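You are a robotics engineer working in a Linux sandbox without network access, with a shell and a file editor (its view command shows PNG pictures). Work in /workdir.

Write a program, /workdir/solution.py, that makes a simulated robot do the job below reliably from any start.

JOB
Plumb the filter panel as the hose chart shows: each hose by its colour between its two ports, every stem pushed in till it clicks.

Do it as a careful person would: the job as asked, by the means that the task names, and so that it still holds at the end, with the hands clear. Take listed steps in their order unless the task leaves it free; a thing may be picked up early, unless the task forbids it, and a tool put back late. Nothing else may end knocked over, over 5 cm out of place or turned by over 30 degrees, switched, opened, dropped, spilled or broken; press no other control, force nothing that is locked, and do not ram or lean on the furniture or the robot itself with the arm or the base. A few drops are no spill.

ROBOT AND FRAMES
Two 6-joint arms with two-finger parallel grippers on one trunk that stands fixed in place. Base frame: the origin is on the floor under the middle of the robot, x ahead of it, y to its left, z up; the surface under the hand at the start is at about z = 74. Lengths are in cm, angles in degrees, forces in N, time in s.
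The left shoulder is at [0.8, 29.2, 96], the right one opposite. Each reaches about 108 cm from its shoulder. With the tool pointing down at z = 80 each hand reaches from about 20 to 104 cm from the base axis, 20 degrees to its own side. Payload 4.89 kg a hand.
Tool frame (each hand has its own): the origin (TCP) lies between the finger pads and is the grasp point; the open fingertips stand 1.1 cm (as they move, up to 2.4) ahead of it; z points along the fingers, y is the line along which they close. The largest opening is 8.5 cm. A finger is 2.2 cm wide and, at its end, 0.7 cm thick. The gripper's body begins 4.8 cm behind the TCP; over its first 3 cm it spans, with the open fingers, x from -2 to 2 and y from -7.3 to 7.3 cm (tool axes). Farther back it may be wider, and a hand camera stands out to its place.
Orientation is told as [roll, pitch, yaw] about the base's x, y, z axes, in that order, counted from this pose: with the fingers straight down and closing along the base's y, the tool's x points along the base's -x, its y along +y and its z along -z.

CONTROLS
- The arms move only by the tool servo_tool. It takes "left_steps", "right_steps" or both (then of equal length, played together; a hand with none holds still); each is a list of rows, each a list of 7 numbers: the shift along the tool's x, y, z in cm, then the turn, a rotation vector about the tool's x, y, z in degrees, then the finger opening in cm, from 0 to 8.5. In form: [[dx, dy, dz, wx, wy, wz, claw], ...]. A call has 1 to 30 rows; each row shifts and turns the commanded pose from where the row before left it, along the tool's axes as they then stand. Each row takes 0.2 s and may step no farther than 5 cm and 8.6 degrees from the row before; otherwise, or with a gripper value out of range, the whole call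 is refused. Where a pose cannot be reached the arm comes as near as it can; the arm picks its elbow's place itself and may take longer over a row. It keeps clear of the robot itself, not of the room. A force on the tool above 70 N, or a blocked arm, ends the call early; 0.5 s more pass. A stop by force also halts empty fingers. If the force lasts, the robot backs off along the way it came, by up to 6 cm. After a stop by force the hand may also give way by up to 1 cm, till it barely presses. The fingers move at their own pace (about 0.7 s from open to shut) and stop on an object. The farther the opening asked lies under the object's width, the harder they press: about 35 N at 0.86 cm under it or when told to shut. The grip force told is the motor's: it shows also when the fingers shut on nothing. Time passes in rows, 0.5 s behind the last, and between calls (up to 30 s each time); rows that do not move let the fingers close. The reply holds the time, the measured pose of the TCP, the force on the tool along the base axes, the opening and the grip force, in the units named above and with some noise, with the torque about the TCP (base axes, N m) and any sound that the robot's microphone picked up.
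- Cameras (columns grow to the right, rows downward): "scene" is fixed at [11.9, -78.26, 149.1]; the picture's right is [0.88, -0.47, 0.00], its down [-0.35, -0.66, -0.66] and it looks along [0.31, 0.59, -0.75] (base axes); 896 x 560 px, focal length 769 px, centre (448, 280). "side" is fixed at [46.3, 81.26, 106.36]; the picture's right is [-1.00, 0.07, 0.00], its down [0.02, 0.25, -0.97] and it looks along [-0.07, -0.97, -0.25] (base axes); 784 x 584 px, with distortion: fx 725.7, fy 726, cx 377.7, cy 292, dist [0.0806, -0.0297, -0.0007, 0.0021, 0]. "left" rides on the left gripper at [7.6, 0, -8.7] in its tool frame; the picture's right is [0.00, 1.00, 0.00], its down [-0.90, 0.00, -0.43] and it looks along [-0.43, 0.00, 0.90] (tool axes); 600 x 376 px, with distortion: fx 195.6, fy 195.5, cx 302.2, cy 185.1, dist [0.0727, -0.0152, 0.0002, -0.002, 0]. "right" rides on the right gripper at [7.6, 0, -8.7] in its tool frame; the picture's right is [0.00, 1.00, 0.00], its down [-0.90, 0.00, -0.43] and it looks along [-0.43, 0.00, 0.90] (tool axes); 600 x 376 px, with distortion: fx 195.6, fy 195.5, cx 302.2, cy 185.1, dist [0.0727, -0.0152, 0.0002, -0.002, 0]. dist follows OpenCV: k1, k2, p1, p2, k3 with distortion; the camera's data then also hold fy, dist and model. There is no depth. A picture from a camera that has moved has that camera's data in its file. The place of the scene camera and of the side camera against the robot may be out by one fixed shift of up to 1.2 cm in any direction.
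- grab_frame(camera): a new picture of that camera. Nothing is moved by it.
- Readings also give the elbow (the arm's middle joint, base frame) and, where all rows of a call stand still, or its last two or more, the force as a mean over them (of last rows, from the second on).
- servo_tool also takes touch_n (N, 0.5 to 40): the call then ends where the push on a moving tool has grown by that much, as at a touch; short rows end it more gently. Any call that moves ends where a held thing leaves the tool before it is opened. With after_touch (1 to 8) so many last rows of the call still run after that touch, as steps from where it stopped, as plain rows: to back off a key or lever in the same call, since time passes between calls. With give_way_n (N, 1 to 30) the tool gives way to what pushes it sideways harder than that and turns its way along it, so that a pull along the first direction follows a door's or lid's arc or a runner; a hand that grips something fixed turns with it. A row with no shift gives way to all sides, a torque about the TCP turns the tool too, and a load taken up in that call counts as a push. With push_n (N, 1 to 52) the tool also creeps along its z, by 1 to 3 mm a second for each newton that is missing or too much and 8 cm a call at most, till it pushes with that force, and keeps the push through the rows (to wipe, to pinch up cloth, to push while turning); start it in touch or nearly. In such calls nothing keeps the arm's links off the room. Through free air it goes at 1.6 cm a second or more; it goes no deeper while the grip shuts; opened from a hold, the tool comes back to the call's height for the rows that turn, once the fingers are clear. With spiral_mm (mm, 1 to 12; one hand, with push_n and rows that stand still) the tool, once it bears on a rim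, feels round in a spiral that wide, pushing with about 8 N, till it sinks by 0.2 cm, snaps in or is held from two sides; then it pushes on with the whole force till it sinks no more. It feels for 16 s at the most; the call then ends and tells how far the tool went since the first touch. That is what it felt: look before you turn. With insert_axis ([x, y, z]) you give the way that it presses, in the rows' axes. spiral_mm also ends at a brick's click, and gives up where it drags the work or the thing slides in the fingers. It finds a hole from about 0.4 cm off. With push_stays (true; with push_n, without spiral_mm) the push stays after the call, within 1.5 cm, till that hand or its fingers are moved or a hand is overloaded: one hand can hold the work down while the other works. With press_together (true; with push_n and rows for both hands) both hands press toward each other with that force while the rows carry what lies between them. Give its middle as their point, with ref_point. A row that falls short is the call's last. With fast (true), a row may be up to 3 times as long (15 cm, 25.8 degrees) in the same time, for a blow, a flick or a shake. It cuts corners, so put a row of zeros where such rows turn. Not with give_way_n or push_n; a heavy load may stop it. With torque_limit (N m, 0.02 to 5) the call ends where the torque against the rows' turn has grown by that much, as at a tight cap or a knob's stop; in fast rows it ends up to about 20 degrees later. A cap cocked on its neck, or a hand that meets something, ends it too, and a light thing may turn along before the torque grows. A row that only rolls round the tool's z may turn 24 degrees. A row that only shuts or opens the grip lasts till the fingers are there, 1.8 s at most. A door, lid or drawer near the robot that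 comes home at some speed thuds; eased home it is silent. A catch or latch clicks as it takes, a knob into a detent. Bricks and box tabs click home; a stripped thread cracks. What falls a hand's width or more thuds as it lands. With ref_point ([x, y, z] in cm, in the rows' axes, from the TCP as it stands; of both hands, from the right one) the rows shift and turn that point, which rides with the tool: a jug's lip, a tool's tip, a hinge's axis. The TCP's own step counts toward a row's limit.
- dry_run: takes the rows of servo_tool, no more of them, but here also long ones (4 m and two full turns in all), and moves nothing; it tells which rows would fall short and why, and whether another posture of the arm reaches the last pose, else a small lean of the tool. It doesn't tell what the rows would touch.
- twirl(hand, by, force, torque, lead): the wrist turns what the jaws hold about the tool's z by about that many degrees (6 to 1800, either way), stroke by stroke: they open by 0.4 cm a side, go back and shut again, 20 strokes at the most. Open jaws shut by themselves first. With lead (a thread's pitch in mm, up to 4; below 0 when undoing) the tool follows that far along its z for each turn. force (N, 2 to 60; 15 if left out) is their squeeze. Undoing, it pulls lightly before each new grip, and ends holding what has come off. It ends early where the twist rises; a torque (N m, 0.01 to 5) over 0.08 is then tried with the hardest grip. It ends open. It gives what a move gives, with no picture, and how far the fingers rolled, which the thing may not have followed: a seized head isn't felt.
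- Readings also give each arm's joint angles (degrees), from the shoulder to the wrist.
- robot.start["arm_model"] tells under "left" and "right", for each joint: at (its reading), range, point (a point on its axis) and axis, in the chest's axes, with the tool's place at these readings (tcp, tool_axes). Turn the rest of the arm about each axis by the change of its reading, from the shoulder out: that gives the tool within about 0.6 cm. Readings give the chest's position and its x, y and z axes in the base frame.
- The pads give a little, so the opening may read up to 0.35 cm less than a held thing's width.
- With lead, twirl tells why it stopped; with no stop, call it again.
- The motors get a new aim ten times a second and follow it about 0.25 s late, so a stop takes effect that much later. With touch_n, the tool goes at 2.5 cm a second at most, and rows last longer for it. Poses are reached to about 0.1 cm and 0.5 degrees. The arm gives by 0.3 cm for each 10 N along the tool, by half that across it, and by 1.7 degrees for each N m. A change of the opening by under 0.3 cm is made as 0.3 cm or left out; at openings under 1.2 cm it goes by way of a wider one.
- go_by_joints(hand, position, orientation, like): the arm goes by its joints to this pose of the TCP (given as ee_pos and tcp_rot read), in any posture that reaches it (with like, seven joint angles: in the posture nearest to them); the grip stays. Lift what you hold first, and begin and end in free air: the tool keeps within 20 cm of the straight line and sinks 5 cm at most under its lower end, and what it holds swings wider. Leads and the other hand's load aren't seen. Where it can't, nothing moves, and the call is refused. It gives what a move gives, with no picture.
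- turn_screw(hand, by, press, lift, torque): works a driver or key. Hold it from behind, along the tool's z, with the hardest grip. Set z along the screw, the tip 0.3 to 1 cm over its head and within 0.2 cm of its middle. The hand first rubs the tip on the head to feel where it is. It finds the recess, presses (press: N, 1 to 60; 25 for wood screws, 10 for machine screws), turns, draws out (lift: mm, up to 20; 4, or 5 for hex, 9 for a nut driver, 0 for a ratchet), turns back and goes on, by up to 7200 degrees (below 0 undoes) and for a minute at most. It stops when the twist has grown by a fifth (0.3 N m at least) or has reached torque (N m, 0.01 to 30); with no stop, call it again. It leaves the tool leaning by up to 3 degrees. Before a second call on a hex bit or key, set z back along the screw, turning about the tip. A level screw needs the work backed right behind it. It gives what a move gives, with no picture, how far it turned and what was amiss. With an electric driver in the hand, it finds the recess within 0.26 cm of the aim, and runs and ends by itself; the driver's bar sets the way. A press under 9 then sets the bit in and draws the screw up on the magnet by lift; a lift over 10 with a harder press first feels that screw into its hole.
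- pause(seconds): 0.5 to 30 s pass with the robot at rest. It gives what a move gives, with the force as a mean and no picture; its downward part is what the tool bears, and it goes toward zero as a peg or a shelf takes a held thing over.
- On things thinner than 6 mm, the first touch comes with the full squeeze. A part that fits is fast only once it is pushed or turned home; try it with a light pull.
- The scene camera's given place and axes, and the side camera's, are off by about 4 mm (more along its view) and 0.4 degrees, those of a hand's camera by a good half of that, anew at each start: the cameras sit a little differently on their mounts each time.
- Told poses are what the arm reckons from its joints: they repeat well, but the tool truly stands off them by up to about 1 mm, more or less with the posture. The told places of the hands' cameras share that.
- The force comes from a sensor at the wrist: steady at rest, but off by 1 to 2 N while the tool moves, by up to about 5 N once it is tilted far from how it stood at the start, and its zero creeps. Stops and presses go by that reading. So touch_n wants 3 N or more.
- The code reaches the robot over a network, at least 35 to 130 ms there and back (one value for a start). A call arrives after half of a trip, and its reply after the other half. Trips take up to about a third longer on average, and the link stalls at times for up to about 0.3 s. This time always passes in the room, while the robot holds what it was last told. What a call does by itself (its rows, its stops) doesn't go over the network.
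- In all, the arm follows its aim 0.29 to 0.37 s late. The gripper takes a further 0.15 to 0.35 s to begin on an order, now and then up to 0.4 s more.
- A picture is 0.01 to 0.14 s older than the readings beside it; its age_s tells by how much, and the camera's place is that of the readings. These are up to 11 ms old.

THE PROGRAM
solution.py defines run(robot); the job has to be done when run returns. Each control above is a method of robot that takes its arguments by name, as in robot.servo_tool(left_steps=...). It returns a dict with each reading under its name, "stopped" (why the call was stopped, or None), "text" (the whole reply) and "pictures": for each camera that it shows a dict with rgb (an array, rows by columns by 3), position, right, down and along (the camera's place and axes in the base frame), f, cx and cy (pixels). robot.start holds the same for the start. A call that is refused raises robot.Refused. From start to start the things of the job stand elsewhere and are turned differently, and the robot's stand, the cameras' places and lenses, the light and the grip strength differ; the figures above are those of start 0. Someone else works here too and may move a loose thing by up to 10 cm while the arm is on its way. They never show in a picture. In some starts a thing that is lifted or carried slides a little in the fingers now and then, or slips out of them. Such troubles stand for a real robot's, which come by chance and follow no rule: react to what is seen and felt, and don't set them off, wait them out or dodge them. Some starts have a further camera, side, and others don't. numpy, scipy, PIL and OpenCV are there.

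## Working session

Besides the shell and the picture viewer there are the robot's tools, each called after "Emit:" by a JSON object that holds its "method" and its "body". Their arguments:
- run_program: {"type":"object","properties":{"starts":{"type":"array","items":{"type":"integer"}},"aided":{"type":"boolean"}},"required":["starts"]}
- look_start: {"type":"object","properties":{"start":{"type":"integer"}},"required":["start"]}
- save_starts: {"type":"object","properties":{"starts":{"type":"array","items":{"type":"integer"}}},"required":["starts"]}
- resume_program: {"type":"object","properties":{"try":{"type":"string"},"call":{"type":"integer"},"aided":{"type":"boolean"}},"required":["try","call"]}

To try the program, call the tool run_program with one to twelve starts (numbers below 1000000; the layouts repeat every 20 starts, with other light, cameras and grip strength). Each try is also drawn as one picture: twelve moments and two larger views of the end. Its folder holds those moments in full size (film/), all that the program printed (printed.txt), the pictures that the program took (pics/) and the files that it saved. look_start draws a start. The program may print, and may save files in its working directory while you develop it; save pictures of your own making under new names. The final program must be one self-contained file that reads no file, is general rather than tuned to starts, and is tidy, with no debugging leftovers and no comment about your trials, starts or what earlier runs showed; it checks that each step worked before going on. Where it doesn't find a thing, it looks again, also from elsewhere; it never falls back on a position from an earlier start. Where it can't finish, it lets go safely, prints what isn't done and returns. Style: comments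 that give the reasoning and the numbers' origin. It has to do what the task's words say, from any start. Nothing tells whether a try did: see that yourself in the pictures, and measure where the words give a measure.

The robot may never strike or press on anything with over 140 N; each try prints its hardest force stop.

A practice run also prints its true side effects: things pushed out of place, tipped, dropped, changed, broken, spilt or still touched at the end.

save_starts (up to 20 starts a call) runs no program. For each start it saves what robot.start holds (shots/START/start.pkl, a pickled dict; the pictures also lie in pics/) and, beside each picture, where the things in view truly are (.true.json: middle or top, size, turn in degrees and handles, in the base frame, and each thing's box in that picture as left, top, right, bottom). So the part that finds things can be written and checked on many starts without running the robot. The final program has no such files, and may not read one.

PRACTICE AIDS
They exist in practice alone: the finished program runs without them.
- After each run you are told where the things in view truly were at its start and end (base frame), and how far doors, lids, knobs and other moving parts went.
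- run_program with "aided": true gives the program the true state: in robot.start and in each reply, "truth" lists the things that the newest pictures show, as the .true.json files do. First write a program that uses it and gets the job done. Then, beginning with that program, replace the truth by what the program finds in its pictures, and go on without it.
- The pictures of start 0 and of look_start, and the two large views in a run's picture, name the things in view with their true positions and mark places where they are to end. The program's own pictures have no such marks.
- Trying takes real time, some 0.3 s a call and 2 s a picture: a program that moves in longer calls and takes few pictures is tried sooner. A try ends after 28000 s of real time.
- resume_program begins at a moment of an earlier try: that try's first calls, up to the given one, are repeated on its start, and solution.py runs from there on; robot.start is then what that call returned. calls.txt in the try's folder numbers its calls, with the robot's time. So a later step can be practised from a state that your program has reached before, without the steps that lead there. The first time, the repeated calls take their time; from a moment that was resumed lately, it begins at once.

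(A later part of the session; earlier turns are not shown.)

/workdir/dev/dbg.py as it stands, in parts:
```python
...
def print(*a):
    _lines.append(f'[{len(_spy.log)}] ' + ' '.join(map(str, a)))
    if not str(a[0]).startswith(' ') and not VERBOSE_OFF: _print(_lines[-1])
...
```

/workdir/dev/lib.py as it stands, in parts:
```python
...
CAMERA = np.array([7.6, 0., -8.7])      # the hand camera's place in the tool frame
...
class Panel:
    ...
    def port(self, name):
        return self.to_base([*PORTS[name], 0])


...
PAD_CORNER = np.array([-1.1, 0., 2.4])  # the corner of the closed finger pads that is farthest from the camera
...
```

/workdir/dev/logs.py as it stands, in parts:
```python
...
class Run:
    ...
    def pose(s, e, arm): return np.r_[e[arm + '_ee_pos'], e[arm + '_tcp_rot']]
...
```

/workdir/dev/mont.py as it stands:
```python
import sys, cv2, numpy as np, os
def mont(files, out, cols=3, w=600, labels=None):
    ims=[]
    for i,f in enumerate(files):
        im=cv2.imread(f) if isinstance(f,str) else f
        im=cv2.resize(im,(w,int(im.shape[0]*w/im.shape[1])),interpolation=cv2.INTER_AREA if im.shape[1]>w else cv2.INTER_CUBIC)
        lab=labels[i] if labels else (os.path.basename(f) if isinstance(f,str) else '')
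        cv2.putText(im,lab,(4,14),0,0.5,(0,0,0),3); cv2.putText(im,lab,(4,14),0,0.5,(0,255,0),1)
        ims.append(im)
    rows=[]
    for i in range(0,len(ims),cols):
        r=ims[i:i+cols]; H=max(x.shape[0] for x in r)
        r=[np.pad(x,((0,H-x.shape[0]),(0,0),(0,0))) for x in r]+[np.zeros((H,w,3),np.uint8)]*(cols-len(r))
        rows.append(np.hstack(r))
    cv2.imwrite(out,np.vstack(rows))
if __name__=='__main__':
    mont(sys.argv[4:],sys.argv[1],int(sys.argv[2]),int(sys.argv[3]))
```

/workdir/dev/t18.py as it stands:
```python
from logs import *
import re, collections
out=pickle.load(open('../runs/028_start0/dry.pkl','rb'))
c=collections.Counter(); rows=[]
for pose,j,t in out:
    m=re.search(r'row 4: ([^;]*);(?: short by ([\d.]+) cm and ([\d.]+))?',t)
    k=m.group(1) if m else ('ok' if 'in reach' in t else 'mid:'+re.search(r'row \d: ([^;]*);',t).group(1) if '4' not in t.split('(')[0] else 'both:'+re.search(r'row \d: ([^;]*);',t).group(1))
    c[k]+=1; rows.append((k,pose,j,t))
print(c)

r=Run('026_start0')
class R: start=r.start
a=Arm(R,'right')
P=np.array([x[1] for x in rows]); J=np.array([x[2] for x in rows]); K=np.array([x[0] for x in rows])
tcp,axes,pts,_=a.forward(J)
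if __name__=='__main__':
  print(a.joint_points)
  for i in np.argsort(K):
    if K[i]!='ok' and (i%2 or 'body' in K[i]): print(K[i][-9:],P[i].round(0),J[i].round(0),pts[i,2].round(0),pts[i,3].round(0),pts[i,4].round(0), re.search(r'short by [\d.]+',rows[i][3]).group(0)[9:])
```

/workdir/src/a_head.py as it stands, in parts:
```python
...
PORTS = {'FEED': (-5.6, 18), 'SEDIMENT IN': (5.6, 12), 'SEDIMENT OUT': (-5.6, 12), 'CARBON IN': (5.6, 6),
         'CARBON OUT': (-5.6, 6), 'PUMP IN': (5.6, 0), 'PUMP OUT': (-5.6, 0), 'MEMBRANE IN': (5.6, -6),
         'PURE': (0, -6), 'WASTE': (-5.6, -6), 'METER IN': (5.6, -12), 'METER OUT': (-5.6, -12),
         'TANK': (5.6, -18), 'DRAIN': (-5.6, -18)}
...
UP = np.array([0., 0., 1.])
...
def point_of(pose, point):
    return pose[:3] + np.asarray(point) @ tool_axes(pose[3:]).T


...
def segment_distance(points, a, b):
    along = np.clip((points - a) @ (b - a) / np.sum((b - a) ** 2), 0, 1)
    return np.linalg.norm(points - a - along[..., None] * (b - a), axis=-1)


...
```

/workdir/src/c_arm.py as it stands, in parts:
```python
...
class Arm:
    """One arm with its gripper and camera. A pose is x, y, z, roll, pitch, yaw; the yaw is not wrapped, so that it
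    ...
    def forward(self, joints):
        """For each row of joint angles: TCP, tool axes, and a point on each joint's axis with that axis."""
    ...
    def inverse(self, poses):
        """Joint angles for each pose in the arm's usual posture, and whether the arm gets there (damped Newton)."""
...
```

View /workdir/runs/029_start8/film.png

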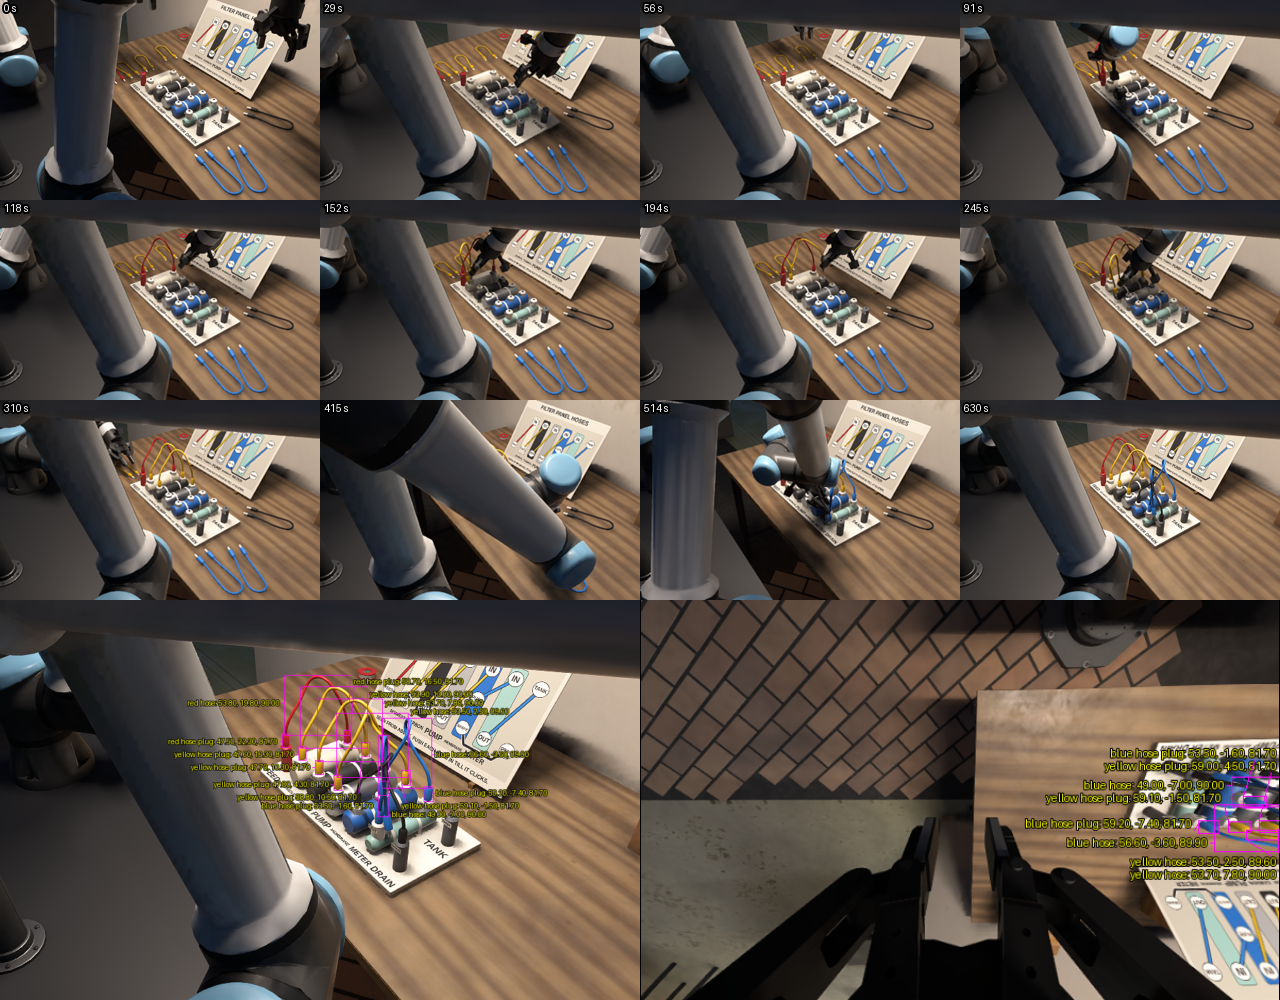

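```bash
cd /workdir/dev && cat > t23.py <<'E'
from logs import *
import sys
for name in sys.argv[1:]:
    r=Run(name); print(name)
    for i,e in enumerate(r.log):
        if e['chain'].endswith('press') and 'touch_n' in e['args']:
            h=[k for k in e['args'] if k.endswith('_steps')][0][:-6]; p=r.log[i-1]
            j=i-1
            while 'pic' in r.log[j] or r.log[j]['call']=='dry_run': j-=1
            p=r.log[j]; d=r.pose(e,h)-r.pose(p,h)
            tip=point_of(r.pose(e,h),PAD_CORNER); port=min(PORTS,key=lambda q:np.linalg.norm((r.P.port(q)-tip)[:2]))
            print(e['n'],h[0],port[:9].ljust(9),'SH' if p[h+'_grip_width']<1.1 else '  ',(e['stopped'] or '')[11:17].ljust(6),e.get('heard') or '    ',d.round(2),np.round(e[h+'_ft_force']),np.round(p[h+'_ft_force']),e[h+'_grip_width'],e[h+'_gripper_force'])
E
python3 t23.py 029_start13 029_start2 029_start9
```

```text
029_start13
64 l FEED                snap [ 0.03 -0.01 -0.54 -0.1  -0.6   0.2 ] [-6.  1. 19.] [1. 1. 1.] 1.43 41.8
86 l SEDIMENT            snap [-0.01  0.01 -0.5  -0.2  -0.1   0.1 ] [-4.  0. 16.] [1. 1. 3.] 1.4 41.8
126 l SEDIMENT            snap [-0.03 -0.04 -0.51 -0.3  -0.4   0.2 ] [-1. -2. 21.] [-0.  1.  2.] 1.43 41.7
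151 l CARBON IN           snap [ 0.01  0.03 -0.52 -0.2  -0.1   0.  ] [-2. -1. 14.] [0. 1. 2.] 1.43 41.9
257 l PUMP OUT            snap [ 0.08  0.01 -0.52  0.   -0.3   0.2 ] [-5.  1. 16.] [2. 1. 2.] 1.43 40.9
279 l MEMBRANE                 [-0.03 -0.02 -0.14 -0.1  -0.3   0.1 ] [-8.  1. 21.] [1. 1. 3.] 1.43 41.5
286 l MEMBRANE  SH             [ 0.16  0.18 -2.13 -0.2  -0.2   0.3 ] [3. 1. 1.] [1. 2. 1.] 1.43 19.5
361 r METER IN            snap [ 0.12 -0.05 -0.53  0.3  -0.5  -0.1 ] [-4. -1. 13.] [ 1. -2.  1.] 1.43 41.7
382 r PURE                snap [ 0.02  0.04 -0.54 -0.1  -0.2   0.  ] [-8. -4. 15.] [-0. -1.  1.] 1.43 41.8
421 r TANK                snap [ 0.12 -0.02 -0.6   0.1  -0.7  -0.1 ] [-4. -2. 15.] [ 0. -2.  1.] 1.4 41.9
443 r METER OUT           snap [ 0.07  0.01 -0.54 -0.1  -0.3   0.  ] [-8. -4. 17.] [-1. -2.  1.] 1.43 42.4
482 r DRAIN                    [ 0.09  0.02 -0.18  0.1  -1.2  -0.3 ] [-10.  -3.  26.] [-0. -1.  1.] 1.43 41.8
489 r DRAIN     SH             [ 0.14  0.02 -1.05  0.4  -1.2  -0.4 ] [-8. -4. 25.] [-0. -1.  0.] 0.87 18.3
029_start2
116 l SEDIMENT            snap [-0.05  0.07 -0.66  0.1  -0.3   0.  ] [-1. -1. 21.] [0. 0. 2.] 1.44 31.5
137 l CARBON IN           snap [ 0.01  0.02 -0.51  0.    0.    0.  ] [ 2. -4. 20.] [ 0. -0.  1.] 1.44 31.2
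177 l CARBON OU           snap [-0.08  0.07 -0.64 -0.1  -0.2   0.  ] [-0. -2. 23.] [-0. -0.  2.] 1.44 31.5
198 l PUMP IN                  [-0.02 -0.04 -0.24 -0.3  -0.2   0.1 ] [-4. -3. 26.] [-1. -2.  2.] 1.44 32.0
205 l PUMP IN   SH             [-0.07  0.23 -2.08  0.    0.2   0.  ] [-0. -0.  1.] [-1. -0.  0.] 1.44 21.3
360 r PURE                     [ 0.11  0.09 -0.4   0.1  -1.2  -0.1 ] [-7. -0. 24.] [-1.  0.  0.] 1.44 32.0
367 r PURE      SH             [ 0.11  0.13 -1.03  0.2  -1.6  -0.1 ] [-6.  1. 25.] [-2. -0. -1.] 0.94 17.7
455 r METER OUT           snap [ 0.01 -0.05 -0.63  0.3  -0.8  -0.1 ] [-1.  0. 24.] [ 0. -0.  2.] 1.44 31.8
476 r TANK                snap [ 0.   -0.03 -0.49  0.   -0.2   0.  ] [-4. -3. 21.] [-0. -1. -0.] 1.44 31.7
521 r DRAIN                    [ 0.07  0.03 -0.08 -0.1  -0.9   0.2 ] [-9. -3. 26.] [-1. -1.  0.] 1.44 31.8
527 r DRAIN     SH             [ 0.19  0.12 -2.12  0.    0.    0.  ] [-1. -0. -0.] [-1. -0. -1.] 0.79 0.1
029_start9
65 l FEED                     [ 0.04 -0.08 -0.91 -0.2  -0.4   0.1 ] [-2. -6. 23.] [-1. -2.  2.] 1.44 34.3
72 l FEED      SH             [-0.1   0.31 -2.1  -0.3   0.    0.2 ] [ 0. -2.  0.] [-1. -2.  0.] 1.44 22.3
131 l SEDIMENT            snap [ 0.03 -0.06 -0.52 -0.1  -0.6   0.  ] [-2. -2. 20.] [ 0. -2.  1.] 1.44 34.2
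161 l CARBON IN           snap [-0.01  0.01 -0.56 -0.1   0.    0.1 ] [-0. -5. 13.] [-0. -1.  1.] 1.44 33.7
200 l CARBON OU           snap [ 0.01 -0.02 -0.49 -0.2  -0.2   0.1 ] [ 0. -6. 19.] [ 0. -2.  1.] 1.44 34.1
221 l PUMP IN             snap [-0.01 -0.01 -0.51 -0.1  -0.1   0.1 ] [-0. -5. 14.] [-0. -2.  1.] 1.44 34.0
260 l MEMBRANE            snap [ 0.05  0.03 -0.54 -0.2  -0.4   0.2 ] [-6. -3. 15.] [ 1. -3.  2.] 1.44 33.7
283 r PUMP OUT            snap [ 0.02  0.02 -0.5   0.   -0.4  -0.1 ] [-9. -2. 18.] [-1.  1. -1.] 1.4 33.4
323 r METER IN            snap [ 0.04  0.08 -0.52 -0.3  -0.7   0.3 ] [-5. -1. 17.] [-2.  1.  0.] 1.44 34.2
345 r PURE                snap [ 0.02 -0.05 -0.53 -0.1  -0.4   0.1 ] [-7. -2. 15.] [-2.  2. -0.] 1.44 33.5
385 r TANK                     [ 0.11 -0.05 -0.29  0.   -1.2  -0.2 ] [-7.  1. 20.] [-1.  2. -0.] 1.44 34.0
392 r TANK      SH             [ 0.17  0.02 -0.97  0.1  -1.3  -0.2 ] [-6.  0. 22.] [-1.  2. -3.] 0.92 18.6
451 r DRAIN               snap [ 0.07  0.06 -0.59 -0.3  -0.9   0.1 ] [-5. -1. 18.] [-2.  2.  0.] 1.44 34.0
```

```bash
cd /workdir/dev && python3 - <<'E'
from logs import *
for name in ('029_start0','029_start13','029_start2','029_start8','029_start9','029_start6'):
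    r=Run(name); last=None
    for e in r.log:
        if 'pic' not in e and e['call']!='dry_run': last=e
        if e['call']=='dry_run':
            k=[k for k in e if 'fall short' in k]
            if k:
                h=k[0].split()[0]; print(name,e['n'],e['chain'][:22],h[0],r.pose(last,h).round(0),np.round(last[h+'_joint angles']),len(e['args'][h+'_steps']),e[k[0]][:130])
E
tail -12 ../runs/029_start6/lines.txt; grep -n "first\|second" ../runs/029_start0/lines.txt | cut -c1-120
```

```text
029_start0 41 first_end/survey/look_ l [29. 26. 90.  0.  8. 92.] [ -2. -32.   0. 149. 117.  82.  90.] 4 row 4 (row 4: the arm would meet the robot's body; short by 4.1 cm and 1.0 degrees; no clear posture reaches the last pose from he
029_start0 104 first_end/survey/look_ l [29. 26. 90.  0.  8. 93.] [ -2. -33.   0. 149. 116.  82.  91.] 4 row 4 (row 4: the arm would meet the robot's body; short by 2.2 cm and 1.0 degrees; no clear posture reaches the last pose from he
029_start0 144 second_end/go/gets_thr l [ 33.   4.  95.  -0. -40. -56.] [ 28.  -6.   0. 148. 178.  71. -23.] 12 row 12 (row 12: the arm would meet the other arm; short by 3.9 cm and 0.0 degrees; no clear posture reaches the last pose from her
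029_start0 153 second_end/go/gets_thr l [ 36.  -7.  94.   0. -52.  94.] [ 55.  44.   0.  62.  58. 114. 160.] 3 row 3 (row 3: the arm would meet the other arm; short by 3.0 cm and 10.0 degrees; no clear posture reaches the last pose from here
029_start0 162 first_end/survey/look_ l [29. 26. 90.  0.  8. 93.] [ -2. -32.   0. 149. 117.  82.  90.] 4 row 4 (row 4: the arm would meet the robot's body; short by 2.4 cm and 1.0 degrees; no clear posture reaches the last pose from he
029_start0 222 first_end/survey/look_ l [29. 26. 90. -0.  8. 92.] [ -2. -32.   0. 149. 117.  82.  91.] 4 row 4 (row 4: the arm would meet the robot's body; short by 2.3 cm and 1.0 degrees; no clear posture reaches the last pose from he
         ~~~~^^^^^
  File "solution.py", line 1208, in run
    Plumber(robot).work()
    ~~~~~~~~~~~~~~~~~~~^^
  File "solution.py", line 1199, in work
    self.second_end(link) if link.seated else self.first_end(link)
    ~~~~~~~~~~~~~~~^^^^^^
  File "solution.py", line 1163, in second_end
    print(' second', round(cost), grasp[3:].round(), carry[-1][5])
                     ~~~~~^^^^^^
OverflowError: cannot convert float infinity to integer

2:[53]  first 4 19 left [34.7 21.3 74.7] 3.0 FEED 18 1.0 [0.54 0.   0.84]
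9:[81]  second 3 [  3. -45. -87.] -149.99999999999997
15:[116]  first 3 24 left [68.9 15.1 74.7] 3.0 SEDIMENT OUT 123 1.0 [0.54 0.   0.84]
22:[143]  second 6 [ -4. -43.  59.] 120.0
27:[152]  second 6 [ -5. -41.  60.] 120.0
30:[174]  first 2 26 left [42.4 16.2 74.8] 3.0 CARBON OUT 108 1.0 [0.54 0.   0.84]
37:[201]  second 10 [-12. -44.  64.] 120.0
44:[212]  second 9 [-11. -42.  66.] 120.0
47:[234]  first 1 26 left [47.4 21.9 74.8] 3.0 MEMBRANE IN 48 -1.0 [0.54 0.   0.84]
60:[274]  second 7 [ -4. -43. 146.] 45.0
70:[305]  second 7 [ -4. -42. 144.] 45.0
76:[338]  first 3 24 right [ 45.3 -40.9  74.8] 3.0 METER IN 63 -1.0 [0.54 0.   0.84]
83:[365]  second 8 [  8. -45. 135.] 30.0
89:[398]  first 2 19 right [ 32.3 -39.4  74.8] 3.0 TANK 78 1.0 [0.54 0.   0.84]
93:[431]  first 2 19 right [ 32.3 -39.5  74.8] 3.0 TANK 63 1.0 [0.54 0.   0.84]
97:[464]  first 2 28 right [ 56.2 -41.   74.6] 3.0 WASTE 3 -1.0 [0.54 0.   0.84]
104:[491]  second 6 [ -1. -44.  90.] 90.0
```

```bash
cd /workdir/dev && cat > t19.py <<'E'
from t18 import *
P=np.vstack([P,[37.9,19.27,76.39,0,57,110.5]]); J=a.inverse(P)[0]; K=np.r_[K,['other']]
tcp,axes,pts,ax=a.forward(J)
l=Arm(R,'left'); lj=l.inverse([42,58,112,0,0,0.])[0]; lp=l.forward(lj); print(lj,lp[2].round(1),lp[3].round(2))
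other=np.array(['other' in k for k in K]); body=np.array(['body' in k for k in K]); ok=K=='ok'
L=np.concatenate([pts[:,3:],(pts[:,2:3]+3*pts[:,3:4])/4,(pts[:,2:3]+pts[:,3:4])/2, tcp[:,None]-12*axes[:,None,:,2], (tcp+axes@CAMERA)[:,None],tcp[:,None]],1)
o=lp[2][0]; off=o[1]-o[0]
for name,(p,q) in dict(upper=(o[1],o[2]+off*0.9),house=(o[0],o[1]),base=(o[0],o[0]-15*UP)).items():
    D=segment_distance(L,p,q)
    print(name,'ok min',D[ok].min(0).round(0),'2nd',np.sort(D[ok],0)[3].round(0))
    if name=='upper': print(np.sort(D[other][:,:3].min(1)).round(0)); print(D[other][np.argsort(D[other][:,:3].min(1))][-6:].round(0)); print(np.sort(D[ok][:,:3].min(1))[:25].round(0))
for park in ([42,58,112],[40,45,122],[50,45,125],[45,50,125],[30,75,115]):
    lj=l.inverse([*park,0,0,0.])[0]; print(park,lj,l.forward(lj)[2][0,1:5].round(0).tolist())
E
python3 t19.py
```

```text
Counter({'ok': 855, 'the arm would meet the other arm': 32, "the arm would meet the robot's body": 8, "both:the arm would meet the robot's body": 3, 'both:the arm would meet the other arm': 2})
[[-43.83 -16.6  107.36  90.75  90.   -43.8 ]] [[[  6.   42.   96. ]
  [ 15.6  32.   96. ]
  [ -2.3  33.1 136.8]
  [ 26.   60.2 136.2]
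  [ 34.8  51.1 136.2]
  [ 42.   58.  126.2]]] [[[ 0.    0.   -1.  ]
  [-0.69  0.72  0.  ]
  [-0.69  0.72 -0.  ]
  [ 0.69 -0.72  0.  ]
  [ 0.72  0.69 -0.  ]
  [ 0.    0.    1.  ]]]
upper ok min [24. 12. 14. 22. 24. 15. 14. 11.] 2nd [25. 13. 16. 26. 28. 17. 17. 16.]
[ 1.  2.  4.  5.  5.  5.  5.  6.  6.  7.  7.  8.  8.  8.  9.  9. 10. 10. 10. 11. 11. 11. 11. 11. 12. 13. 13. 13. 14. 15. 16. 16. 18. 19. 19.]
[[36. 25. 15. 39. 43. 14. 19.  9.]
 [32. 19. 16. 33. 36. 14. 16. 10.]
 [24. 18. 16. 30. 35. 17. 16. 26.]
 [39. 28. 18. 41. 43. 16. 19. 12.]
 [38. 26. 19. 39. 41. 17. 18.  7.]
 [36. 24. 19. 36. 37. 18. 13. 12.]]
[12. 12. 13. 13. 14. 16. 16. 16. 16. 17. 17. 17. 17. 17. 18. 18. 18. 18. 18. 19. 19. 19. 19. 19. 19.]
house ok min [25. 13. 14. 25. 29. 15. 14. 11.] 2nd [29. 17. 16. 30. 32. 17. 17. 16.]
base ok min [36. 24. 26. 37. 41. 27. 23. 24.] 2nd [40. 29. 30. 41. 44. 30. 27. 27.]
[42, 58, 112] [[-43.83 -16.6  107.36  90.75  90.   -43.8 ]] [[16.0, 32.0, 96.0], [-2.0, 33.0, 137.0], [26.0, 60.0, 136.0], [35.0, 51.0, 136.0]]
[40, 45, 122] [[-28.15 -22.46  96.27  73.79  89.99 -28.12]] [[13.0, 30.0, 96.0], [-8.0, 34.0, 135.0], [25.0, 51.0, 146.0], [31.0, 40.0, 146.0]]
[50, 45, 125] [[-21.58  -7.54  81.13  73.58  89.99 -21.55]] [[11.0, 29.0, 96.0], [1.0, 39.0, 138.0], [36.0, 53.0, 149.0], [41.0, 41.0, 149.0]]
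[45, 50, 125] [[-31.26 -13.42  85.81  72.38  89.99 -31.23]] [[13.0, 30.0, 96.0], [-2.0, 36.0, 137.0], [30.0, 56.0, 149.0], [36.0, 45.0, 149.0]]
[30, 75, 115] [[-73.11 -14.43 101.44  86.99  90.01 -73.08]] [[19.0, 38.0, 96.0], [4.0, 32.0, 137.0], [15.0, 69.0, 139.0], [27.0, 65.0, 139.0]]
```

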